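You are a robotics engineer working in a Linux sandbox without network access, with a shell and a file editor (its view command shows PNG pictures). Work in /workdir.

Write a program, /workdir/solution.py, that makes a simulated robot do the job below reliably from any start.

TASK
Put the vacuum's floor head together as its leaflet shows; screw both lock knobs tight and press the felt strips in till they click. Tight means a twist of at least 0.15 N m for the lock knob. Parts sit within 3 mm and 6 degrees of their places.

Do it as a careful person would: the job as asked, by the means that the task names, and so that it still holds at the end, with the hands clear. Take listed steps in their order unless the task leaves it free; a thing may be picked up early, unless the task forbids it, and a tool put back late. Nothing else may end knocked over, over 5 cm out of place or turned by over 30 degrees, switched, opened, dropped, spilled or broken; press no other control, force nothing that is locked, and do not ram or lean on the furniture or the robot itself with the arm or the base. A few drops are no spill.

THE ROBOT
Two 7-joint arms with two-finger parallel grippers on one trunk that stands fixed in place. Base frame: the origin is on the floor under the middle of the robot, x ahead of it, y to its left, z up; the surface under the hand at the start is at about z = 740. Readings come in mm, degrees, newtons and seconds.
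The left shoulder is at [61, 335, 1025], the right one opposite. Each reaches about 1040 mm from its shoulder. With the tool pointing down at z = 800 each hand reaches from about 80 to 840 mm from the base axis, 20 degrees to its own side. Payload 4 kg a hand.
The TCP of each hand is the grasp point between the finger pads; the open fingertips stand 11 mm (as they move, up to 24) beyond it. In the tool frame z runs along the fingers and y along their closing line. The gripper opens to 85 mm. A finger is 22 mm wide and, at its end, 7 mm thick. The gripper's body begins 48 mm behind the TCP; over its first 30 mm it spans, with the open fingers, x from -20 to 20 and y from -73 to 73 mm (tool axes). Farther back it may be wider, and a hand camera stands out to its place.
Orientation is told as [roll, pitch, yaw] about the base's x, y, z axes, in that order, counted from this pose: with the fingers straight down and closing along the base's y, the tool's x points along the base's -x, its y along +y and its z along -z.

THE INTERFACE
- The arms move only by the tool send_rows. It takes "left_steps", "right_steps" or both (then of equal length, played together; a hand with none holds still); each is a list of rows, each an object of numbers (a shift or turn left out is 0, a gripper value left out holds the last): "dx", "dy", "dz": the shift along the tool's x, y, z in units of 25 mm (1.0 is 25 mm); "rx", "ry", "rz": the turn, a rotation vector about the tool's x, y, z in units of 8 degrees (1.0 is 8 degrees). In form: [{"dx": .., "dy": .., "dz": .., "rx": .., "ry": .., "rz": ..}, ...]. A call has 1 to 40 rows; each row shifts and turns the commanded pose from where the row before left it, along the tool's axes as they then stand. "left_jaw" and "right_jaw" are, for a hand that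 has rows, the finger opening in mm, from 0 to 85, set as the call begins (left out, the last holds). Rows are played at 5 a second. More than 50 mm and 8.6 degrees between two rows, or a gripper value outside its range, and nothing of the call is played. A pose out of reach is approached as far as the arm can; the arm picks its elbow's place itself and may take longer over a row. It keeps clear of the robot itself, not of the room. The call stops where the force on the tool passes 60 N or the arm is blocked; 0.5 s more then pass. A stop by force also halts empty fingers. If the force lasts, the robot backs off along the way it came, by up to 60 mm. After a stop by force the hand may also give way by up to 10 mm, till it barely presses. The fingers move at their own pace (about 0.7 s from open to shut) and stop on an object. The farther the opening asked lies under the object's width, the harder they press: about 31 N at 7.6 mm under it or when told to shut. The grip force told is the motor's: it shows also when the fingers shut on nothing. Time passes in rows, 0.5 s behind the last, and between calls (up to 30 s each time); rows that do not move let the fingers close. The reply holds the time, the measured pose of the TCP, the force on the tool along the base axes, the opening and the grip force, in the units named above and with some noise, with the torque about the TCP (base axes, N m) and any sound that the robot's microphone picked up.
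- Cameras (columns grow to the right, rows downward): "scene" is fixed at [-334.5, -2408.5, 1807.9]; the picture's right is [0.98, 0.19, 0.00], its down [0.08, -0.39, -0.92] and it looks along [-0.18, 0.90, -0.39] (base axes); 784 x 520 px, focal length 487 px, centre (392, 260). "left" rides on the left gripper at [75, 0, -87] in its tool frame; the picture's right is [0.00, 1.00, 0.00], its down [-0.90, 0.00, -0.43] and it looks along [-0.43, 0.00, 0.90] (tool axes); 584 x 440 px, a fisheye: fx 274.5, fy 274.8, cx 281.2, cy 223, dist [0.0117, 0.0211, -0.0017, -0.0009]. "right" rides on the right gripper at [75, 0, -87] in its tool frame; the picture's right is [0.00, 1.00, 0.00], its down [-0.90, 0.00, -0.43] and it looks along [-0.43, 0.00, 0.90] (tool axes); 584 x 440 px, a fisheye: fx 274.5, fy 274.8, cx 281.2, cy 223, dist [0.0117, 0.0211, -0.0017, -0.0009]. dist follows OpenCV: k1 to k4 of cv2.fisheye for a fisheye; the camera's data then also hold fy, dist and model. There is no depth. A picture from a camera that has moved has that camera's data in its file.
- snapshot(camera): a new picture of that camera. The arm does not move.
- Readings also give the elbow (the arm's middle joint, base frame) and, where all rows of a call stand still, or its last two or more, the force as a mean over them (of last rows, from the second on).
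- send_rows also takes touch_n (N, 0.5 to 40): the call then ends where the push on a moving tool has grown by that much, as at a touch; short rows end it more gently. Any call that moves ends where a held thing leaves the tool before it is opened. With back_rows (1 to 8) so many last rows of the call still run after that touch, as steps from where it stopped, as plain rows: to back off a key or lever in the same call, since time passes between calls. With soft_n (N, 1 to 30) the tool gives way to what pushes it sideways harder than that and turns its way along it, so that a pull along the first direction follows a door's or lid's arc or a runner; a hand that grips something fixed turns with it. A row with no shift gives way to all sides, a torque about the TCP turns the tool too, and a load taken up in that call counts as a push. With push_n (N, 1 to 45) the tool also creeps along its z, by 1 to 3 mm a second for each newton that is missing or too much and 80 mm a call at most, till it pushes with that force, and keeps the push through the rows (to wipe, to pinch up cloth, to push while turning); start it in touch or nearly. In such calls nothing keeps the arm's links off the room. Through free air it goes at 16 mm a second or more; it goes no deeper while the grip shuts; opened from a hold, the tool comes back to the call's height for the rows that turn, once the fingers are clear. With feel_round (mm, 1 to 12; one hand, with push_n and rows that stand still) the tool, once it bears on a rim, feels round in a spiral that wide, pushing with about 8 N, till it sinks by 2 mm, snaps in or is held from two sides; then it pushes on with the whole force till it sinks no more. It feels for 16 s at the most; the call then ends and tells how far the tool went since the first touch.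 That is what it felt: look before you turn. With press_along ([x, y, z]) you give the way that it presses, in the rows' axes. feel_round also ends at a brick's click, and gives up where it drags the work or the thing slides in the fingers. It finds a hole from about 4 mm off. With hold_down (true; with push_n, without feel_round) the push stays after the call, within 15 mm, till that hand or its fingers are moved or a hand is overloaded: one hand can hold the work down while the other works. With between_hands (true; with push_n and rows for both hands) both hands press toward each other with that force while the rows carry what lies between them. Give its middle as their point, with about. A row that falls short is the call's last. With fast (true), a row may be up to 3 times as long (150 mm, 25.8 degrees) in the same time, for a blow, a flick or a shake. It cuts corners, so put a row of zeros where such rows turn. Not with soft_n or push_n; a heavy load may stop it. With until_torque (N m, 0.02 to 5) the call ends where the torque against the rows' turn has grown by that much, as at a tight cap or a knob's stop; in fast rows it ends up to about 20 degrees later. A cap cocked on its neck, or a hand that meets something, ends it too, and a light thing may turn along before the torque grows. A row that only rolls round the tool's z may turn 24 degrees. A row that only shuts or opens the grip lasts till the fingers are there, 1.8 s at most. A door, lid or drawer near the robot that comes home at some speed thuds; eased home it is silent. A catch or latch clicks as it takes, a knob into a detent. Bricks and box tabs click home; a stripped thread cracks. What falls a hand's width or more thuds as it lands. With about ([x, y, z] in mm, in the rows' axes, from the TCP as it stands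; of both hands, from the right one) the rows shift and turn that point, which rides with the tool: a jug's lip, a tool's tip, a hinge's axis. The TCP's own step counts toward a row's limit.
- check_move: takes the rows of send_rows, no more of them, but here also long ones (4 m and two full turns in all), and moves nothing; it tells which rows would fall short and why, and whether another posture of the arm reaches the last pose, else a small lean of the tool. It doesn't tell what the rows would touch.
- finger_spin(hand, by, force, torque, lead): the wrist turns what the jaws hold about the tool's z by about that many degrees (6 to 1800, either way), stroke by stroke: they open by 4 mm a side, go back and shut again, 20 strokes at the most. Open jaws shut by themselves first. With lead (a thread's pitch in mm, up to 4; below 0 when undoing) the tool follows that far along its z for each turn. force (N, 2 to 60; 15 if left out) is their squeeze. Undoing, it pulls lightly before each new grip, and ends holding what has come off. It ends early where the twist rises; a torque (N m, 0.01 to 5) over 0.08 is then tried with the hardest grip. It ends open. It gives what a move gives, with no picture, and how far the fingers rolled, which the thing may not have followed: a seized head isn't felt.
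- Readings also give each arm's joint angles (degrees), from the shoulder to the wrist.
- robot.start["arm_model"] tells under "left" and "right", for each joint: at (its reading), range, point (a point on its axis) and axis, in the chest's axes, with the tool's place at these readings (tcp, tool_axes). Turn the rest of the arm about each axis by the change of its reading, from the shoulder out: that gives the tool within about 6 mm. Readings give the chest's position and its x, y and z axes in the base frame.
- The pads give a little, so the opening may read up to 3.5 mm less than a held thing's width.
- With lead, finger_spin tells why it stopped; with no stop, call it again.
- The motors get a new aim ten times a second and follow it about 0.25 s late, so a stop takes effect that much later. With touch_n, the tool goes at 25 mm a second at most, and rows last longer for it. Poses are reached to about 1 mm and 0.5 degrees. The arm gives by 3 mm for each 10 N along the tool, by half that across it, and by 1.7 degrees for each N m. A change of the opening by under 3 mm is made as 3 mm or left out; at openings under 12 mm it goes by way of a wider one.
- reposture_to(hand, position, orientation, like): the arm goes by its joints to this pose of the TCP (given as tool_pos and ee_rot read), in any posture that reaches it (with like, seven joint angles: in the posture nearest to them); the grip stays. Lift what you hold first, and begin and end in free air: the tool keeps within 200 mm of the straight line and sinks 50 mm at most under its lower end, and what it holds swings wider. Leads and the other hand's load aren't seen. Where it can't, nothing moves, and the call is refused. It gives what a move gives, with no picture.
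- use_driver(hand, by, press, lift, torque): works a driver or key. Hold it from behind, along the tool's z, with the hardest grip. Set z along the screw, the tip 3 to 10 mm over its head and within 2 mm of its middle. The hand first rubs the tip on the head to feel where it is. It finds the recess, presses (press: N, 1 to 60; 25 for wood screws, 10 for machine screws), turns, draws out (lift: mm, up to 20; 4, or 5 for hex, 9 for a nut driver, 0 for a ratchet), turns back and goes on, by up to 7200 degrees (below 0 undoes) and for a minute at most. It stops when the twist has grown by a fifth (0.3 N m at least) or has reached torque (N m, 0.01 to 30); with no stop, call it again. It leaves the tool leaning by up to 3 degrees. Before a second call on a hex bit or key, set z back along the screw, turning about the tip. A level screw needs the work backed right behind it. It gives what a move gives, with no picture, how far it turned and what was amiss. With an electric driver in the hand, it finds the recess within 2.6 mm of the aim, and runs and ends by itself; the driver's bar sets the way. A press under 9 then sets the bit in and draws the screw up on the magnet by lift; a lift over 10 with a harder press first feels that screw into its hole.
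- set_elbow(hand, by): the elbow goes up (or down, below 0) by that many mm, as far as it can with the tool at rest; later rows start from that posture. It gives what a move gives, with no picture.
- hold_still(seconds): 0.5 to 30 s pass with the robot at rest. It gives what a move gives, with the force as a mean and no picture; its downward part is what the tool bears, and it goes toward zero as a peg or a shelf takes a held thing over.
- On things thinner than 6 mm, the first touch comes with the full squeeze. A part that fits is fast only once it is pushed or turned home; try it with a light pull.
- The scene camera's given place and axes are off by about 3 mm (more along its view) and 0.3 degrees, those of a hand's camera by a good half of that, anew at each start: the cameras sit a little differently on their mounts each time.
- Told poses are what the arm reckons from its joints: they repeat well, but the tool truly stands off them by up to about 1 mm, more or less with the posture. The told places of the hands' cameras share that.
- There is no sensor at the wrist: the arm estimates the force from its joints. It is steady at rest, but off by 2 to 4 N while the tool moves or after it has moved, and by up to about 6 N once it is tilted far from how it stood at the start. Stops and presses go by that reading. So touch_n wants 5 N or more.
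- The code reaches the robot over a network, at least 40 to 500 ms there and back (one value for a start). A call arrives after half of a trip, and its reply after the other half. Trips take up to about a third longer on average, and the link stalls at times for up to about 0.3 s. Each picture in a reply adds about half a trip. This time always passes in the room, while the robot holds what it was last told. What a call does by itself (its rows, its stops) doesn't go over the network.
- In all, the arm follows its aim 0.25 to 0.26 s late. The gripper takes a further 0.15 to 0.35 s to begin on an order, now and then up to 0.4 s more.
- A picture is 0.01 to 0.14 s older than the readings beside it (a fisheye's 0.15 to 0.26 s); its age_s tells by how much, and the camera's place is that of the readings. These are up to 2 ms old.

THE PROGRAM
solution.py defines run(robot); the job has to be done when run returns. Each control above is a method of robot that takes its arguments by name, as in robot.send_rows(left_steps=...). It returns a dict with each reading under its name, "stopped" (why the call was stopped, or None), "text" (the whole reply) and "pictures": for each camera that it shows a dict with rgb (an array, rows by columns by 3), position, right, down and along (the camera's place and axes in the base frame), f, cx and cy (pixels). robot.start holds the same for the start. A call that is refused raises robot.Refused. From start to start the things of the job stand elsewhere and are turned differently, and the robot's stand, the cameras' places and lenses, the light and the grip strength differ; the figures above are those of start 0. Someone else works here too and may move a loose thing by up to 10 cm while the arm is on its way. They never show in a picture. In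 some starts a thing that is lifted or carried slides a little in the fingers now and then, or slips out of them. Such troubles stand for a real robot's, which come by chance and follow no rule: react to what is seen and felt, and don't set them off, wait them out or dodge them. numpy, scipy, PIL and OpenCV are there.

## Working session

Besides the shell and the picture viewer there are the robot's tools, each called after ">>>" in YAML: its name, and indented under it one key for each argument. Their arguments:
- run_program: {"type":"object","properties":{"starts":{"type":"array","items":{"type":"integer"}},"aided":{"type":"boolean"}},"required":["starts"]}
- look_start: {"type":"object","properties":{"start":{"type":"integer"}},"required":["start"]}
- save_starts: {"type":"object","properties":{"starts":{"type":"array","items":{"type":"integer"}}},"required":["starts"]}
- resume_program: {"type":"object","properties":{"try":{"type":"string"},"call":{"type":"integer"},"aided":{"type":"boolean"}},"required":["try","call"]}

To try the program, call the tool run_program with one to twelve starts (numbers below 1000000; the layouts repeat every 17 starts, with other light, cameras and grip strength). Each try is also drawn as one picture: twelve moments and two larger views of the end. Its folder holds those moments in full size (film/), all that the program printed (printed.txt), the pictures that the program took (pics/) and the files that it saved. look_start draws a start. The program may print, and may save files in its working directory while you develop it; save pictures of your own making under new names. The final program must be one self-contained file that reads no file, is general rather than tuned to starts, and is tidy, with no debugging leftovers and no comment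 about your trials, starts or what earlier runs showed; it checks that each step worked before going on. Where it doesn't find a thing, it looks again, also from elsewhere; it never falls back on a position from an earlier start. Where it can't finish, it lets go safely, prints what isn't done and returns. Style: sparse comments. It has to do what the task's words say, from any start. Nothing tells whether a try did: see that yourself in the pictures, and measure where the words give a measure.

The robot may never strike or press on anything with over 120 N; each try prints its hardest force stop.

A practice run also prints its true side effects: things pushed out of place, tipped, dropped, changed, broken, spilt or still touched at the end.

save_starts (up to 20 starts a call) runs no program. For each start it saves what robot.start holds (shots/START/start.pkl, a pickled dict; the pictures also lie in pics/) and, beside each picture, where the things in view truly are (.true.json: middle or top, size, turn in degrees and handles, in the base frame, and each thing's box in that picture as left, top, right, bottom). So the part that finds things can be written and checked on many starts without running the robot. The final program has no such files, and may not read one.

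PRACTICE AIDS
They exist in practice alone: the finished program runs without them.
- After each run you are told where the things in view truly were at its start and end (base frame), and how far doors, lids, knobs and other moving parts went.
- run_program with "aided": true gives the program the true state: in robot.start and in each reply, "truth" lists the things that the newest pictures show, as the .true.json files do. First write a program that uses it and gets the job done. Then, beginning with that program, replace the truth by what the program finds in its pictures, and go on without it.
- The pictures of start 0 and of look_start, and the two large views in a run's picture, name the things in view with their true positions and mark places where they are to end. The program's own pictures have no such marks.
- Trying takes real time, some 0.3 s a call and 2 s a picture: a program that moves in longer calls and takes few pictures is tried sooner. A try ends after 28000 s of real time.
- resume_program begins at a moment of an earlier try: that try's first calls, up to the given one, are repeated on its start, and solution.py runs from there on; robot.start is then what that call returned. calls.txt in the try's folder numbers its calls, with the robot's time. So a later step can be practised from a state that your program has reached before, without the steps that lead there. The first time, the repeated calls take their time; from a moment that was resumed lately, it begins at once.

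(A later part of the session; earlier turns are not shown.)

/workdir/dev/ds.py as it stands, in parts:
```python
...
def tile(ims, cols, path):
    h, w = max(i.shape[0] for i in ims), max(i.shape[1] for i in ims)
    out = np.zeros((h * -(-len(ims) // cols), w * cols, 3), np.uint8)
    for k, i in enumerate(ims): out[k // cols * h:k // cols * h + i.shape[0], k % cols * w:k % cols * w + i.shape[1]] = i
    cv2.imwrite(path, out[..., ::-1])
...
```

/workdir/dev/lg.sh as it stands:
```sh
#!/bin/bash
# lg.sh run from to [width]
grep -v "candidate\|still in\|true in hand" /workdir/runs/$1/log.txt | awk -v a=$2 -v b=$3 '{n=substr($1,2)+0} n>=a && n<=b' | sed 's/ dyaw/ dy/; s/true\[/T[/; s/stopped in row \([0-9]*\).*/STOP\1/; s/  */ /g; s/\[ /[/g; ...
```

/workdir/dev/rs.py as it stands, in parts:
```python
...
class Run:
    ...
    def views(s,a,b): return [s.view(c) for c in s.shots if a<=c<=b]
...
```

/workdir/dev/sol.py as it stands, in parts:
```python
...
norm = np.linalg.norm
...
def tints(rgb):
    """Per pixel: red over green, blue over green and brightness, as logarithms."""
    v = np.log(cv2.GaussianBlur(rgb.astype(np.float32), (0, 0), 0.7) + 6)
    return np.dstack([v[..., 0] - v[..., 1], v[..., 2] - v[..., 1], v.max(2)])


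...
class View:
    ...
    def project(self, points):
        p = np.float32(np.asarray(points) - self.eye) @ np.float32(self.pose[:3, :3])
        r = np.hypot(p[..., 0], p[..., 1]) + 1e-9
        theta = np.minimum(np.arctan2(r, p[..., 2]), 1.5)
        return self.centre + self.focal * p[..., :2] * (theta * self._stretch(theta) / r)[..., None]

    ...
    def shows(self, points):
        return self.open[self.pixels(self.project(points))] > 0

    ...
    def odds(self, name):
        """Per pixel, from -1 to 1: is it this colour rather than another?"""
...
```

```bash
cd /workdir/dev; grep "candidate brush motor" ../runs/019_start79/log.txt | cut -c1-190; bash lg.sh 019_start79 140 330 190 | grep -v " shell " | head -40
```

```text
#106 t167 candidate brush motor @[456.  -78.6 764.4] y17.6 err[-51.69 338.92  17.08] dyaw -29.4 tilt 85/25 true[504, -409, 756] (-0.14 0.37 -137.74)
#106 t167 candidate brush motor @[513.5 372.6 765.1] y37.9 err[  3.39 789.51  16.9 ] dyaw -9.1 tilt 90/25 true[504, -409, 756] (0.11 0.41 -414.80)
#106 t167 candidate brush motor @[ 398.8 -360.4  741.8] y57.5 err[-109.12   43.67   -3.22] dyaw 10.5 tilt 49/25 true[504, -409, 756] (-0.48 0.21 -1171.40)
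#106 t167 candidate brush motor @[ 395.  -317.   730.6] y-88.7 err[-121.29   91.59  -28.69] dyaw 44.3 tilt 67/25 true[504, -409, 756] (-0.67 0.52 379.16)
#144 ==== GO brush motor real 349
#194 hunt at brush motor @[398.2 -125.9 752.] y0.0 err[-105.79 275.34 6.02] dy -47.0 tilt 0/25 T[504, -409, 756]
#206 searched brush motor @[371.9 -99. 753.2] y64.2 err[-133.72 297.45 -2.75] dy 17.2 tilt 90/25 T[504, -409, 756] (0.00 0.19 -2117.02)
#206 hunt at brush motor @[399.5 158.1 752.] y0.0 err[-104.49 559.33 6.02] dy -47.0 tilt 0/25 T[504, -409, 756]
#218 searched brush motor @[366.4 143. 752.5] y34.4 err[-128.6 560.91 -3.5] dy -12.6 tilt 90/25 T[504, -409, 756] (-0.99 0.11 -1743.96)
#218 hunt at brush motor @[730.9 16.6 779.] y0.0 err[226.86 417.82 33.02] dy -47.0 tilt 0/25 T[504, -409, 756]
#230 searched brush motor @[729.8 10.2 764.6] y-90.5 err[233.96 418.74 18.33] dy 42.5 tilt 78/25 T[504, -409, 756] (0.30 0.30 735.00)
#230 hunt at brush motor @[399.3 118.1 752.] y0.0 err[-104.68 519.33 6.02] dy -47.0 tilt 0/25 T[504, -409, 756]
#242 searched brush motor @[363.9 109.2 752.7] y62.2 err[-131.88 527.83 -3.31] dy 15.2 tilt 90/25 T[504, -409, 756] (-0.99 0.19 -1021.88)
#242 TROUBLE the brush motor was not found
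#242 ==== UPSET brush motor real 479
#294 hunt at brush motor @[398.2 -129.9 752.] y0.0 err[-105.81 271.34 6.02] dy -47.0 tilt 0/25 T[504, -409, 756]
#306 searched brush motor @[367.9 -102.5 757.1] y96.6 err[-129.84 300.79 10.56] dy 49.6 tilt 36/25 T[504, -409, 756] (-0.99 0.22 -1839.25)
#306 hunt at brush motor @[399.3 122.1 752.] y0.0 err[-104.66 523.33 6.02] dy -47.0 tilt 0/25 T[504, -409, 756]
#318 searched brush motor @[366.8 119.2 755.8] y91.5 err[-126.69 530.21 -6.93] dy 44.5 tilt 85/25 T[504, -409, 756] (0.00 0.27 -995.28)
#318 hunt at brush motor @[398.4 -93.9 752.] y0.0 err[-105.64 307.34 6.02] dy -47.0 tilt 0/25 T[504, -409, 756]
#330 searched brush motor @[353.5 -89.6 753.4] y107.2 err[-137.9 320.86 -2.58] dy 60.2 tilt 90/25 T[504, -409, 756] (0.00 0.16 -1021.30)
#330 hunt at brush motor @[512.5 377.6 779.] y0.0 err[8.51 778.82 33.02] dy -47.0 tilt 0/25 T[504, -409, 756]
```

```bash
cd /workdir/dev; grep -n "TROUBLE\|REFUSED" ../runs/019_start91/log.txt | cut -c1-150; n=$(grep -m1 "REFUSED" ../runs/019_start91/log.txt | sed 's/#\([0-9]*\).*/\1/'); bash lg.sh 019_start91 $((n-25)) $((n+30)) 210 | head -40
```

```text
106:#352 t617    REFUSED reposture_to it found no way there; nothing moved
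107:#352 t617 TROUBLE the right arm cannot change its posture: it found no way there; nothing moved
110:#356 t622    REFUSED reposture_to it found no way there; nothing moved
111:#356 t622 TROUBLE the right arm cannot change its posture: it found no way there; nothing moved
114:#360 t628    REFUSED reposture_to it found no way there; nothing moved
115:#360 t628 TROUBLE the right arm cannot change its posture: it found no way there; nothing moved
118:#364 t633    REFUSED reposture_to it found no way there; nothing moved
119:#364 t633 TROUBLE the right arm cannot change its posture: it found no way there; nothing moved
258:#706 t1533 TROUBLE the lock knob did not get tight
#327 at grip [-0.03 0.96 0.1 -0.07 0.08 -0.08] None
#328 gripped 21.90 36.60 [0.04 0.84 0. -0.07 -0.42 -0.08]
#330 in hand bearing block @[273.7 230.1 739.7] y-17.5 err[-2.05 -0.89 -0.86] dy -0.5 tilt 1/0 T[276, 231, 758] [-0. -0.39 -0.] 0.78
#335 in hand bearing block @[429.5 118.5 797.9] y0.1 err[-1.42 -1.35 -0.68] dy 0.1 tilt 1/0 T[431, 120, 816] [-0.12 -0.19 0.15 -0.16 -0.3 0.02] 0.69 0.69
#335 shell [-0.11 -0.49 0.08 -0.03 0.01 0.06] 0.77 @[447.4 8.8 750.9] y0.2 err[-1.61 -1.01 -0.11] dy 0.2 T[490, 10, 778]
#340 down (0 0) -0.14 [-0.66 -0.26] STOP20
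#346 shell [0.02 0.01 -0.08 -0.03 0.04 -0.07] 0.76 @[447.4 8.8 750.8] y0.1 err[-1.57 -1.04 -0.26] dy 0.1 T[490, 10, 778]
#346 ==== GO brush roll real 772
#351 check right hand would fall short: row 18 (row 18: joint 6, 7 at its end (1 is at the shoulder); short by 1.0 mm and 7.0 degrees; another posture of the arm reaches the last pose)
#352 REFUSED reposture_to it found no way there; nothing moved
#352 TROUBLE the right arm cannot change its posture: it found no way there; nothing moved
#352 ==== UPSET brush roll real 781
#355 check right hand would fall short: row 17, 18, 19, 20 (row 17: joint 6, 7 at its end (1 is at the shoulder); short by 34.0 mm and 1.0 degrees; another posture of the arm reaches the last pose)
#356 REFUSED reposture_to it found no way there; nothing moved
#356 TROUBLE the right arm cannot change its posture: it found no way there; nothing moved
#356 ==== UPSET brush roll real 785
#359 check right hand would fall short: row 17, 18, 19, 20 (row 17: joint 6, 7 at its end (1 is at the shoulder); short by 34.0 mm and 1.0 degrees; another posture of the arm reaches the last pose)
#360 REFUSED reposture_to it found no way there; nothing moved
#360 TROUBLE the right arm cannot change its posture: it found no way there; nothing moved
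#360 ==== UPSET brush roll real 789
#363 check right hand would fall short: row 17, 18, 19, 20 (row 17: joint 6, 7 at its end (1 is at the shoulder); short by 34.0 mm and 1.0 degrees; another posture of the arm reaches the last pose)
#364 REFUSED reposture_to it found no way there; nothing moved
#364 TROUBLE the right arm cannot change its posture: it found no way there; nothing moved
#364 ==== UPSET brush roll real 793
#367 check right hand would fall short: row 17, 18, 19, 20 (row 17: joint 6, 7 at its end (1 is at the shoulder); short by 34.0 mm and 1.0 degrees; another posture of the arm reaches the last pose)
#377 review [-0.08 0.46 -0.17 -0.02 -0.01 -0.02] [-0.1 0.28 -0.1 0.01 -0. -0.05] 0.71 @[447.3 9.1 750.6] y0.1 err[-1.66 -0.79 -0.38] dy 0.1 T[490, 10, 778]
#377 ==== GO brush roll real 818
```

```bash
cd /workdir/dev; grep right ../runs/019_start91/trace.txt | awk '{n=substr($1,2)+0} n>=225 && n<=380' | sed 's/  */ /g; s/ aim \[[^]]*\]//; s/ lag.*\] q/ q/' | cut -c1-170 | tail -32; bash lg.sh 019_start91 690 760 170 | grep -v "reply\| stop \| shell " | head -30
```

```text
#302 right 2 to [429.69 -98.79 836.51] at [ 0.17 -0.84 0. ] [-0.11 -0.07 0.12] q [ 11. 37. -32. 104. 27. 47. 34.] 
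#306 right 13 to [267.91 185.58 837.62] at [-0.65 -1.2 0.49] [0.14 0.05 0.21] q [ 76. 34. 12. 119. 42. -11. 18.] 
#310 right 20 to [254.99 203.93 837.62] at [-0.33 -0.96 -0.71] [-0.07 -0.11 0.24] q [ 74. 36. 7. 103. -11. 19. -50.] 
#314 right 40 to [257.59 201.79 837.62] at [-0.03 -0.82 -1.01] [ 0.21 0.05 -0.06] q [ 55. 37. -20. 116. 125. 14. 89.] 
#319 right 32 to [273.17 228.35 830.78] at [ 0.39 -0.68 -0.87] [-0.11 -0.16 0.02] q [ 93. 59. 55. 70. 133. -73. -148.] 
#323 right 6 to [273.42 227.53 805.6 ] at [ 0.44 -0.65 -0.79] [-0.15 0.12 -0.08] q [ 93. 61. 54. 71. 131. -71. -146.] 
#324 right 1 to [273.4 227.54 800.6 ] at [ 0.46 -0.46 -0.59] [-0.05 0.09 -0.08] q [ 93. 61. 54. 72. 131. -70. -146.] 
#325 right 1 to [273.07 227.87 797.02] at [ 0.29 -0.3 -0.31] [-0.09 0.16 -0.13] q [ 93. 62. 54. 72. 131. -70. -146.] 
#326 right 1 to [273.08 227.86 793.95] at [ 0.68 -0.59 -0.93] [-0.13 0.22 -0.19] q [ 93. 62. 53. 72. 131. -70. -146.] 
#327 right 1 to [272.8 228.06 792.36] at [-0.34 -0.19 -0.65] [-0.17 0.29 -0.24] q [ 93. 62. 53. 72. 130. -69. -146.] 
#331 right 4 to [272.8 228.06 806.36] at [ 0.16 -0.49 0.25] [ 0.31 0.14 -0.24] q [ 93. 61. 54. 72. 131. -70. -146.] 
#333 right 14 to [429.45 116.69 850.79] at [ 0.02 -0.12 -1.18] [-0.08 0.16 0.05] q [ 75. 55. 52. 74. 137. -71. -111.] 
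#336 right 1 to [429.52 116.14 847.95] at [-0.76 -0.76 0.06] [ 0.12 -0.2 -0.13] q [ 75. 54. 52. 75. 136. -70. -111.] 
#337 right 2 to [430.05 116.67 839.25] at [ 0.11 -0.49 -0.33] [ 0.11 -0.34 -0.22] q [ 75. 55. 52. 75. 136. -69. -110.] 
#338 right 2 to [429.6 116.64 830.84] at [ 0.16 -0.26 -0.03] [-0.08 0.22 -0.3 ] q [ 74. 56. 51. 75. 136. -69. -110.] 
#339 right 2 to [429.43 116.47 822.04] at [-0.47 -0.69 -0.23] [ 0.1 -0.13 -0.3 ] q [ 75. 56. 51. 77. 135. -67. -110.] 
#340 right 20 to [429.82 116.72 802.14] at [-0.96 -0.84 4.67] [ 0.18 -0.27 -0.42] q [ 75. 57. 50. 77. 134. -66. -109.] STOP
#342 right 7 to [429.7 116.27 836.84] at [-0.03 -0.59 0.28] [ 0.36 0.27 -0.41] q [ 75. 55. 52. 76. 136. -69. -110.] 
#344 right 2 to [429.7 116.27 836.84] at [-0.13 -0.69 -0.22] [ 0.26 0.27 -0.41] q [ 75. 55. 52. 75. 136. -69. -110.] 
#348 right 15 to [ 566.39 -267.91 871.16] at [ 1.37 -0.31 -0.05] [-0.18 0.08 0.2 ] q [ 39. 48. 58. 89. 137. -68. -85.] 
#352 right 21 to [ 280. -600. 1030.] at [ 0.46 -0.72 -0.79] [-0.23 -0.19 0.3 ] q [ 14. 33. 101. 104. 147. -84. -137.] 
#354 right 7 to [ 280.05 -600.06 1059.91] at [ 1.22 -0.27 -0.4 ] [-0.11 -0.1 0.25] q [ 15. 32. 103. 99. 149. -88. -139.] 
#356 right 3 to [ 280. -600. 1030.] at [ 1.16 -0.92 -0.89] [ 0.03 0.28 -0.2 ] q [ 13. 34. 101. 103. 147. -85. -137.] 
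#358 right 7 to [ 280.52 -600.58 1059.81] at [ 0.64 -0.24 0. ] [-0.06 0.15 -0.05] q [ 15. 32. 103. 99. 149. -89. -139.] 
#360 right 3 to [ 280. -600. 1030.] at [ 0.16 -0.32 -0.09] [ 0.02 0.28 -0.1 ] q [ 14. 33. 100. 104. 148. -84. -138.] 
#362 right 7 to [ 280.04 -600. 1060. ] at [ 0.72 0.18 -0.19] [-0.06 0.15 -0.1 ] q [ 15. 32. 103. 99. 149. -89. -140.] 
#364 right 3 to [ 280. -600. 1030.] at [ 0.36 -0.02 -0.29] [-0.15 -0.13 -0.1 ] q [ 14. 33. 101. 104. 147. -84. -137.] 
#366 right 7 to [ 279.98 -599.98 1060. ] at [ 0.88 0.36 -0.09] [-0.11 -0.1 -0.1 ] q [ 15. 32. 103. 99. 149. -89. -139.] 
#368 right 3 to [ 280. -600. 1030.] at [ 0.36 0.38 -0.29] [-0.08 -0.06 -0.1 ] q [ 14. 33. 101. 104. 147. -84. -137.] 
#371 right 22 to [433.95 21.45 914.96] at [ 1.21 -0.47 1.35] [-0.12 0.19 -0.28] q [ 25. 38. -31. 82. 21. 65. -89.] 
#375 right 22 to [467.35 -15.83 914.96] at [ 1.11 -0.09 0.95] [0.19 0.07 0.12] q [ 5. 51. -65. 82. 46. 76. 39.] 
#379 right 11 to [ 566.39 -267.91 871.16] at [ 0.37 -0.71 0.45] [-0.05 0.13 0.1 ] q [-23. 50. -56. 86. 44. 68. 27.] 
#690 gripped 25.90 37.10 [0.39 -0.08 0.01 0.02 -0.05 0.19]
#692 in hand lock knob @[456.2 235.7 748.9] y-104.8 err[-1.8 -1.29 -0.18] dy 1.2 tilt 1/0 T[458, 237, 755] [-0.13 -0.39 0.] 0.46
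#697 in hand lock knob @[494.1 106.6 819.3] y-150.1 err[-1.86 -0.4 -0.78] dy 1.9 T[496, 107, 826] [-0.07 0.07 -0.06 -0.03 0.17 -0.] 0.63 0.63
#702 down (0 0) 9.73 [0.26 0.03] STOP10
#703 down again 6.23 [0.86 1.23]
#704 spin 890.00 [495.7 107.9 826.9]
#705 spin 720.00 [494.2 108.5 827.2]
#706 spin 552.00 the grip shut on nothing [494.7 107.4 830.5]
#706 TROUBLE the lock knob did not get tight
#706 ==== UPSET lock knob real 1976
#720 hunt at lock knob @[495.7 -78.3 810.2] y0.0 err[0.72 12.69 15.13] dy 55.0 T[495, -91, 801]
#733 searched lock knob @[493.8 -92.3 794.5] y-153.1 err[-1.21 -1.28 -0.58] dy 81.9 T[495, -91, 801] (0.81 0.81 5926.87)
#733 hunt at lock knob @[495.1 109.7 810.2] y0.0 err[-0.87 0.69 15.13] dy -17.0 T[496, 109, 801]
#746 searched lock knob @[494.5 107.6 795.3] y-23.8 err[-1.46 -1.45 0.24] dy -40.8 T[496, 109, 801] (0.81 0.78 6102.46)
#754 review [-1.33 0.12 -0.43 0.02 0.06 0.12] [-1.16 0.19 -0.04 0.06 0.08 0.22] 0.69 @[445.6 7.6 751.1] y-0.1 err[-1.32 -1.46 0.03] dy -0.1 T[488, 9, 778]
#754 ==== GO lock knob real 2061
```

```bash
cd /workdir/dev; cat > t_x.py <<'E'
from rs import *
r=Run('019_start79'); vs=[v for v in r.views(0,194)]
P=np.array([504,-409,756.]); ims=[]
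for v in vs:
    if v.shows(P[None])[0] and norm(v.eye-P)<430:
        c=v.project(P); im=cv2.getRectSubPix(v.rgb,(90,90),tuple(map(float,c))); o=cv2.getRectSubPix(v.odds('bright').astype(np.float32),(90,90),tuple(map(float,c)))
        ims.append(cv2.resize(np.vstack([im,np.dstack([np.uint8(o*127+128)]*3)]),None,fx=2,fy=2)); print(v.shot['call'],v.shot['side'],norm(v.eye-P).round(),v.wood.round(2),(tints(v.rgb)-v.wood)[int(c[1]),int(c[0])].round(2))
tile(ims[:14],7,'/tmp/a.png')
E
python3 t_x.py; grep -n "bright\|steel\|ALIKE\|BLENDS\|white" src/25_colours.py
```

```text
90 right 286.0 [ 0.19 -0.37  5.12] [-0.2   0.35 -0.45]
98 right 381.0 [ 0.19 -0.37  5.12] [-0.06  0.12 -0.47]
102 right 301.0 [ 0.19 -0.37  5.12] [-0.18  0.31 -0.36]
110 right 222.0 [ 0.19 -0.37  5.12] [-0.18  0.35  0.28]
114 right 248.0 [ 0.19 -0.37  5.12] [-0.04  0.06 -0.47]
178 right 286.0 [ 0.19 -0.37  5.12] [-0.19  0.36 -0.47]
186 right 382.0 [ 0.19 -0.37  5.12] [-0.02  0.05 -0.38]
190 right 301.0 [ 0.19 -0.37  5.12] [-0.15  0.3  -0.34]
1:# Colours as Gaussian mixtures over tints less the board's tint: weight, mean and whitening matrix
16:    'steel': [(0.64, -0.15, 0.28, -0.11, 38.2, 13.2, 30.5, 0.2, -0.2, 2.5),
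21:    'white': [(0.85, -0.12, 0.21, 0.00, 33.3, 15.4, 23.7, 0.3, -2.1, 2.7),
37:    'bright': [(0.5, -0.15, 0.28, -0.11, 38.2, 13.2, 30.5, 0.2, -0.2, 2.5),
40:BLENDS = {'brush', 'dark', 'bright'}
41:ALIKE = [('white', 'steel', 'grey', 'mat', 'dark', 'brush'), ('white', 'steel', 'grey', 'bright'), ('brass', 'yellow'),
```

```bash
cd /workdir/dev; ls; wc -l src/*.py; cat src/10_geometry.py src/20_shapes.py
```

```text
both.sh
build.py
cam.py
crop.py
ds.py
e1.py
e2.py
e3.py
e4.py
e5.py
e6.py
e7.py
e_log.py
eng0.py
fit_parts.py
fit_plate.py
fit_shell.py
hand.pkl
lg.sh
lib0.py
log.txt
mkresume.py
mont.py
mounts.pkl
ortho.py
restore.py
rs.py
samples.pkl
shellfit.pkl
sol.py
sol_v1.py
src
src_v1
src_v2
sub.py
t1.py
t_bias.py
t_big.py
t_cal.py
t_cal2.py
t_close.py
t_down.py
t_edge.py
t_felt.py
t_gmm.py
t_hand.py
t_hand0.py
t_hand2.py
t_hand3.py
t_knob.py
t_lab.py
t_lab2.py
t_mc.py
t_mot.py
t_odds.py
t_plan.py
t_sc.py
t_seat.py
t_shell.py
t_spots.py
t_state.py
t_survey.py
t_trace.py
t_x.py
   115 src/10_geometry.py
   278 src/20_shapes.py
    44 src/25_colours.py
   234 src/30_view.py
   227 src/40_find.py
   232 src/50_arm.py
   160 src/60_grips.py
   717 src/70_job.py
  2007 total
"""Puts the vacuum's floor head together in the order of its leaflet.

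The hand cameras are calibrated on the shell. Each part is then found by its colours and edges, gripped,
measured in the hand together with its seat, let down by touch and checked. Units: mm, degrees, N.
"""
import itertools
import re
from collections import namedtuple
from contextlib import suppress
from functools import cached_property, lru_cache

import cv2
import numpy as np
from scipy.spatial import cKDTree
from scipy.spatial.transform import Rotation

X, Y, Z = np.eye(3)
norm = np.linalg.norm


class Trouble(Exception):
    """A step did not work out."""


class OutOfReach(Trouble):
    """An arm cannot take up a pose."""


class Failure(Exception):
    """The job cannot go on."""


# Poses, as 4 x 4 matrices

def frame(axes=np.eye(3), origin=(0, 0, 0)):
    pose = np.eye(4)
    pose[:3, :3], pose[:3, 3] = axes, origin
    return pose


def shift(x=0, y=0, z=0):
    return frame(origin=(x, y, z))


def twist(v):
    return frame(Rotation.from_rotvec(v[3:], degrees=True).as_matrix(), v[:3])


def untwist(pose):
    return np.r_[pose[:3, 3], Rotation.from_matrix(pose[:3, :3]).as_rotvec(degrees=True)]


def turn(axis, degrees):
    return twist(np.r_[0, 0, 0, np.asarray(axis) * degrees])


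def inv(pose):
    return frame(pose[:3, :3].T, -pose[:3, :3].T @ pose[:3, 3])


def apply(pose, points):
    origin = pose[:3, 3] if pose.ndim == 2 else pose[:, None, :3, 3]
    return np.asarray(points) @ pose[..., :3, :3].swapaxes(-1, -2) + origin


def turned(pose, rotation):
    """The pose turned about its own origin by a rotation given in base axes."""
    return frame(rotation[:3, :3] @ pose[:3, :3], pose[:3, 3])


def unit(v):
    return v / (norm(v, axis=-1, keepdims=True) + 1e-12)


def angle(a, b):
    return np.degrees(np.arccos(np.clip(unit(a) @ unit(b), -1, 1)))


def swing(a, b):
    """The shortest turn from direction a to direction b."""
    return turn(unit(np.cross(a, b)), angle(a, b))


def wrap(degrees):
    return (degrees + 180) % 360 - 180


def heading(v):
    return np.degrees(np.arctan2(v[1], v[0]))


def yaw_of(pose):
    return heading(pose[:3, 0])


def level(pose):
    return frame(turn(Z, yaw_of(pose))[:3, :3], pose[:3, 3])


def in_chunks(function, items, size):
    return np.concatenate([function(items[k:k + size]) for k in range(0, len(items), size)], axis=-1)


DOWN = turn(Y, 180)


def tool_pose(position, yaw, lean=(0, 0, 0)):
    return twist(np.r_[position, lean]) @ turn(Z, yaw) @ DOWN


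def yaw_and_lean(tool):
    lean = swing(-Z, tool[:3, 2])
    return yaw_of(inv(lean) @ tool @ DOWN), untwist(lean)[3:]


# Shapes, made of boxes and rods

def spread_directions(n):
    z, t = 1 - (2 * np.arange(n) + 1) / n, np.arange(n) * np.pi * (3 - 5 ** 0.5)
    return np.c_[np.sqrt(1 - z * z) * np.cos(t), np.sqrt(1 - z * z) * np.sin(t), z]


DIRECTIONS = spread_directions(120)
Solid = namedtuple('Solid', 'lo hi axis colour sharp')


def box(xs, ys, zs, colour=None, sharp=True):
    ends = np.sort(np.array([xs, ys, zs], float))
    return Solid(ends[:, 0], ends[:, 1], -1, colour, sharp)


def rod(axis, middle, radius, ends, colour=None, sharp=True):
    spans = [(c - radius, c + radius) for c in middle]
    spans.insert(axis, ends)
    return box(*spans, colour, sharp)._replace(axis=axis)


def span(middle, half):
    return middle - half, middle + half


def fence(x, y, a, b, wall, zs, colour, sharp=True):
    return [solid for s in (-1, 1) for solid in (
        box(span(x, a + wall), (y + s * b, y + s * (b + wall)), zs, colour, sharp),
        box((x + s * a, x + s * (a + wall)), span(y, b), zs, colour, sharp))]


def forks(x, y, apart, size, slot, zs, colour):
    """Two slotted posts that carry an axle; zs are their foot, the slot's floor and their top."""
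    solids = []
    for ys in (span(y - apart, size[1]), span(y + apart, size[1])):
        solids.append(box(span(x, size[0]), ys, zs[:2], colour))
        solids += [box((x + s * slot, x + s * size[0]), ys, zs[1:], colour) for s in (-1, 1)]
    return solids


class Shape:
    def __init__(self, solids, step=2.0):
        self.solids, self.step = solids, step
        lo, hi = np.array([s.lo for s in solids]), np.array([s.hi for s in solids])
        self.middles, self.halves = (lo + hi) / 2, (hi - lo) / 2
        axes = np.array([s.axis for s in solids])
        self.rods = axes >= 0
        self.across = (np.arange(3) != axes[:, None]) & self.rods[:, None]
        self.lo, self.hi = lo.min(0), hi.max(0)
        self.middle, self.radius = (self.lo + self.hi) / 2, norm(self.hi - self.lo) / 2
        self.large = self.radius > 100
        self.corners = (self.middles[:, None] + self.halves[:, None] * list(itertools.product((-1, 1), repeat=3))).reshape(-1, 3)
        self.edge_points, self.edge_ways = self._creases()
        self.skin, self.normals, self.areas, self.colours = self._skin()
        self.surface = np.vstack([self.skin, self.edge_points])

    def distance(self, points):
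        if len(points) > 1000:
            return in_chunks(self.distance, points, 1000)
        offset = np.abs(points[:, None] - self.middles)
        q = offset - self.halves
        if self.rods.any():
            radial = norm(offset * self.across, axis=2) - (self.halves * self.across).max(1)
            q = np.where(self.across, radial[..., None], q)
        outer = np.maximum(q, 0) ** 2 * np.where(self.across, 0.5, 1)
        return (np.sqrt(outer.sum(2)) + np.minimum(q.max(2), 0)).min(1)

    def hides(self, eye, points):
        """Which of the points lie behind the shape, seen from the eye."""
        if len(points) > 1000:
            return in_chunks(lambda some: self.hides(eye, some), points, 1000)
        halves = np.maximum(self.halves - 0.05, 0.01)
        o = (eye - self.middles) / halves
        d = (points - eye)[:, None] / halves
        d = np.where(np.abs(d) < 1e-9, 1e-9, d)
        near, far = ((-np.sign(d) - o) / d).max(2), ((np.sign(d) - o) / d).min(2)
        r = self.rods
        if r.any():
            dr, origin = d[:, r] * self.across[r], o[r] * self.across[r]
            a, b = (dr * dr).sum(2), (dr * origin).sum(2)
            square = b * b - a * ((origin * origin).sum(1) - 1)
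            root = np.sqrt(np.maximum(square, 0))
            near[:, r] = np.maximum(near[:, r], (-b - root) / a)
            far[:, r] = np.where(square > 0, np.minimum(far[:, r], (root - b) / a), -1)
        return ((near < far) & (far > 0) & (near < 0.999)).any(1)

    def edges(self, eye):
        """Points and directions of the creases and outlines that the eye sees."""
        points, ways = [self.edge_points], [self.edge_ways]
        for solid, middle, half in zip(self.solids, self.middles, self.halves):
            if solid.axis < 0 or not solid.sharp:
                continue
            along, radius = np.eye(3)[solid.axis], half[solid.axis - 1]
            sight = (eye - middle) * (1 - along)
            cos = radius / max(norm(sight), 1e-6)
            if cos < 0.9:
                line = middle + self._ticks(half[solid.axis])[:, None] * along
                for s in (-1, 1):
                    out = cos * unit(sight) + s * np.sqrt(1 - cos * cos) * np.cross(along, unit(sight))
                    points.append(line + radius * out)
                    ways.append(np.tile(along, (len(line), 1)))
        points, ways = np.vstack(points), np.vstack(ways)
        seen = ~self.hides(eye, points)
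        return points[seen], ways[seen]

    def _pick(self, total):
        return np.random.default_rng(0).permutation(total)[:900 if self.large else 260]

    def _seen(self, points):
        return np.array([~self.hides(self.middle + 2000 * way, points) for way in DIRECTIONS])

    @cached_property
    def skin_sample(self):
        """Some skin points with normal, area and colour, and from which of the DIRECTIONS each one is seen."""
        pick = self._pick(len(self.skin))
        points, normals = self.skin[pick], self.normals[pick]
        seen = self._seen(points + 0.5 * normals) | (DIRECTIONS @ normals.T < 0.15)
        return points, normals, self.areas[pick] * len(self.skin) / len(pick), self.colours[pick], seen

    @cached_property
    def edge_sample(self):
        pick = self._pick(len(self.edge_points))
        length = self.step * len(self.edge_points) / len(pick)
        return self.edge_points[pick], self.edge_ways[pick], length * self._seen(self.edge_points[pick])

    def _ticks(self, half, step=None):
        n = max(1, round(2 * half / (step or self.step)))
        return ((np.arange(n) + 0.5) / n * 2 - 1) * half

    def _ring(self, axis, radius, step):
        t = np.linspace(0, 2 * np.pi, max(8, int(2 * np.pi * radius / step)), endpoint=False)[:, None]
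        return np.cos(t) * np.eye(3)[axis - 2] + np.sin(t) * np.eye(3)[axis - 1]

    def _creases(self):
        points, ways, sides = [np.empty((0, 3))], [np.empty((0, 3))], [np.empty((0, 3))]
        for solid, middle, half in zip(self.solids, self.middles, self.halves):
            if solid.sharp and solid.axis < 0:
                for k, p, q in itertools.product(range(3), (-1, 1), (-1, 1)):
                    a, b, c = np.eye(3)[[k, k - 2, k - 1]]
                    points.append(middle + (p * b + q * c) * half + self._ticks(half[k])[:, None] * a)
                    ways.append(np.tile(a, (len(points[-1]), 1)))
                    sides.append(np.tile(b, (len(points[-1]), 1)))
            elif solid.sharp:
                a, radius = np.eye(3)[solid.axis], half[solid.axis - 1]
                ring = self._ring(solid.axis, radius, self.step)
                for end in (-1, 1):
                    points.append(middle + end * a * half + radius * ring)
                    ways.append(np.cross(a, ring))
                    sides.append(ring)
        points, ways, sides = np.vstack(points), np.vstack(ways), np.vstack(sides)
        filled = sum(self.distance(points + 0.15 * (p * sides + q * np.cross(ways, sides))) < 0
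                     for p in (-1, 1) for q in (-1, 1))
        return points[filled % 2 == 1], ways[filled % 2 == 1]

    def _skin(self):
        step = 1.5 * self.step
        points, normals, areas, colours = [], [], [], []

        def add(p, n, area, colour):
            points.append(p)
            normals.append(np.broadcast_to(n, p.shape))
            areas.extend([area] * len(p))
            colours.extend([colour or ''] * len(p))

        for solid, middle, half in zip(self.solids, self.middles, self.halves):
            for k in range(3) if solid.axis < 0 else [solid.axis]:
                a, b, c = np.eye(3)[[k, k - 2, k - 1]]
                u, v = np.meshgrid(self._ticks(half[k - 2], step), self._ticks(half[k - 1], step))
                face = u.reshape(-1, 1) * b + v.reshape(-1, 1) * c
                area = 4 * half[k - 2] * half[k - 1] / len(face)
                if solid.axis >= 0:
                    radius = half[k - 1]
                    face = face[norm(face, axis=1) < radius]
                    ring, ticks = self._ring(k, radius, step), self._ticks(half[k], step)
                    for t in ticks:
                        add(middle + t * a + radius * ring, ring,
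                            4 * np.pi * radius * half[k] / len(ring) / len(ticks), solid.colour)
                for end in (-1, 1):
                    add(middle + end * a * half + face, end * a, area, solid.colour)
        points, normals = np.vstack(points), np.vstack(normals)
        outer = self.distance(points + 0.2 * normals) > 0
        return points[outer], normals[outer], np.array(areas)[outer], np.array(colours)[outer]


Body = namedtuple('Body', 'shape pose')


def tip_depth(gap):
    """How far the fingertips stand beyond the TCP; they swing forward as they shut."""
    return np.sqrt(57.15 ** 2 - (min(gap, 85) / 2 - 5.35) ** 2) - 32.4


@lru_cache(maxsize=None)
def gripper(gap):
    h, tip = gap / 2, tip_depth(gap)
    solids = [box((-20, 20), (-40, 40), (-78, -50)), box((-40, 40), (-45, 45), (-200, -78)),
              box((40, 100), (-25, 25), (-135, -85))]
    for s in (-1, 1):
        solids += [box((-11, 11), (s * h, s * (h + 7.2)), (tip - 38, tip)),
                   box((-7.5, 7.5), (s * (h + 7.2), s * (h + 12.8)), (tip - 38, tip - 5.5)),
                   box((-16, 16), (s * (h + 1), s * (h + 20)), (tip - 44, tip - 38)),
                   box((-18, 18), (s * h, s * (h + 32)), (tip - 56, tip - 44)),
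                   box((-19.5, 19.5), (s * min(h, 20), s * max(h + 32, h / 2 + 50)), (tip - 75, tip - 56)),
                   box((-19.5, 19.5), (s * 10, s * 73), (-95, tip - 75))]
    return Shape([solid._replace(sharp=False) for solid in solids], step=12)


def shell_shape():
    """Origin under the middle of the box, x toward the neck, z up."""
    c = 'purple'
    solids = fence(0, 0, 61.1, 122.2, 2.85, (0.8, 39.7), c) + [box((-61.1, 61.1), (-122.2, 122.2), (0.8, 4), c)]
    solids += fence(33, 0, 24.5, 19.5, 3, (4, 9), c, False) + fence(25, -62, 13.4, 20.4, 2.5, (4, 21.5), c, False)
    solids += [box((11.6, 38.4), (-82.4, -41.6), (4, 16.5), c, False),
               box((63.95, 117.5), (-21.8, 21.8), (0.8, 39.2), c), box((63.95, 117.5), (-51.8, 51.8), (0.8, 4), c),
               rod(0, (0, 21), 16, (117.5, 146), 'grey', False)]
    solids += forks(6.6, -94, 5.24, (5.85, 1.8), 2.9, (4, 24.3, 29.7), c)
    for s in (-1, 1):
        solids += fence(-18, s * 110, 11.45, 6.45, 2.3, (4, 15.6), c)
        solids += forks(-50, s * 70, 12.6, (5.8, 2.05), 2.65, (4, 34.6, 39.6), c)
        solids += forks(90, s * 38, 9.85, (6.7, 2.15), 3.5, (4, 31.7, 35.4), c)
        solids += [rod(2, (48, s * 100), 7.1, (4, 40), c), rod(2, (48, s * 100), 3.05, (40, 52.8), 'grey')]
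    return Shape(solids, step=4)


def plate_shape():
    c, zs = 'grey', (0, 3)
    solids = [box(xs, ys, zs, c) for xs, ys in (
        ((-1.1, 64), (-125.2, 125.2)), ((-39.25, -35), (-125.2, 125.2)), ((-64, -61.1), (-125.2, 125.2)),
        ((-61.1, -39.25), (-58.65, 58.65)), ((64, 118), (-29.75, 29.75)))]
    solids.append(box((13.2, 20.6), (-13.7, 13.7), (3, 12), c))
    for s in (-1, 1):
        solids += [box(xs, (s * ys[0], s * ys[1]), zs, c) for xs, ys in (
            ((-35, -1.1), (86.7, 125.2)), ((-61.1, -39.25), (81.5, 125.2)), ((64, 118), (46.5, 52.1)),
            ((114.9, 118), (29.75, 46.5)), ((64, 65.3), (29.75, 46.5)))]
        solids += fence(17, s * 58, 6.3, 30.3, 2, (3, 5), c, False) + [rod(2, (48, s * 100), 3, (3, 3.2), 'black')]
    return Shape(solids, step=4)


SHELL, PLATE = shell_shape(), plate_shape()
CLOSED_SHELL = Shape(SHELL.solids + [s._replace(lo=s.lo + 40 * Z, hi=s.hi + 40 * Z) for s in PLATE.solids], step=4)
THROAT = Shape([box((-23.9, 23.9), (s * 16.2, s * 18.9), (0, 34.8), 'teal') for s in (-1, 1)] + [
    box((-23.9, 23.9), (-16.2, 16.2), (0, 3), 'teal'), box((0, 23.9), (-16.2, 16.2), (32.3, 34.8), 'teal'),
    box((21, 22), (-16.2, 16.2), (3, 32.3), 'teal', False)])
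MOTOR = Shape([box((-12.4, 12.4), (-19.6, 16.7), (0.7, 19.3), 'steel'),
               box((-12.6, 12.6), (16.7, 19.6), (0.4, 19.6), 'black'),
               rod(1, (0, 10), 1.2, (-29.2, -19.6), 'steel', False), rod(1, (0, 10), 5.2, (-35.2, -29.2), 'brass')])
BLOCK = Shape([box((-11, 11), (-6, 6), (0, 19.6), 'white')] + [
    box((s * 3.5, s * 11), (-6, 6), (19.6, 34.9), 'white') for s in (-1, 1)], step=1.5)
IDLER = Shape([rod(1, (0, 0), 11.4, (-2.85, 2.85), 'orange'), rod(1, (0, 0), 2, (-7.3, 7.3), 'steel', False)], step=1.2)
ROLLER = Shape([rod(1, (0, 0), 9.7, (-9.85, 9.85), 'yellow'), rod(1, (0, 0), 2, (-14.8, 14.8), 'steel', False)],
               step=1.5)
WHEEL = Shape([rod(1, (0, 0), 23.7, (-6.6, 6.6), 'black'), rod(1, (0, 0), 15.2, (-6.85, 6.85), 'grey'),
               rod(1, (0, 0), 2.9, (-12.2, 12.2), 'steel', False)])
BRUSH = Shape([rod(1, (0, 0), 13.7, (-70, 82), 'brush', False), rod(1, (0, 0), 13.7, (-84.3, -70), 'brush'),
               rod(1, (0, 0), 13.7, (82, 96.3), 'brush'), rod(1, (0, 0), 2.9, (-117, 117), 'steel'),
               rod(1, (0, 0), 11, (-97.3, -91), 'white'), rod(1, (0, 0), 5.75, (-91, 103.3), 'white')], step=2.5)
BRISTLES = Shape([rod(1, (0, 0), 17.5, (-84.3, 96.3))] + BRUSH.solids[3:], step=2.5)
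KNOB = Shape([rod(2, (0, 0), 12.55, (0.2, 11.6), 'blue'), rod(2, (0, 0), 3, (0, 11.8), 'black')], step=1.5)
FELT = Shape([box((-5.75, 5.75), (-29.7, 29.7), (6.3, 9.3), 'red'), box((-5.8, 5.8), (-29.8, 29.8), (0, 6.3), 'dark')])


def board_shape():
    """The board with its mat and cradles, in the frame of the shell as it first lies."""
    c = 'wood'
    solids = [box((-160, 175), (-410, 410), (-11, -2), c), box((-71, 126), (-131, 131), (-2, 0), 'mat')]
    solids += forks(118, -278, 108, (8, 4), 3.5, (-2, 19, 25), c) + forks(-117, -330, 5.4, (6, 2), 2.6, (-2, 16, 21), c)
    solids += [box((-40, 90), span(y, 5), (-2, 12), c) for y in (173, 383)] + [box((121, 135), (260, 296), (-2, 12), c)]
    for y in (-195, -260):
        solids += forks(-117, y, 12.6, (6, 2), 2.6, (-2, 16, 21), c) + forks(-37, y, 10, (7, 2.2), 3.5, (-2, 22, 28), c)
    return Shape(solids, step=8)


BOARD = board_shape()
TABLE = Shape([box((-200, 500), (-600, 600), (-40, -11), 'green', False)], step=200)
LEAFLET = Shape([box((185 + 20 * k, 420), (-280, 280), (-11, 4 + 15 * k), sharp=False) for k in range(10)], step=100)
```

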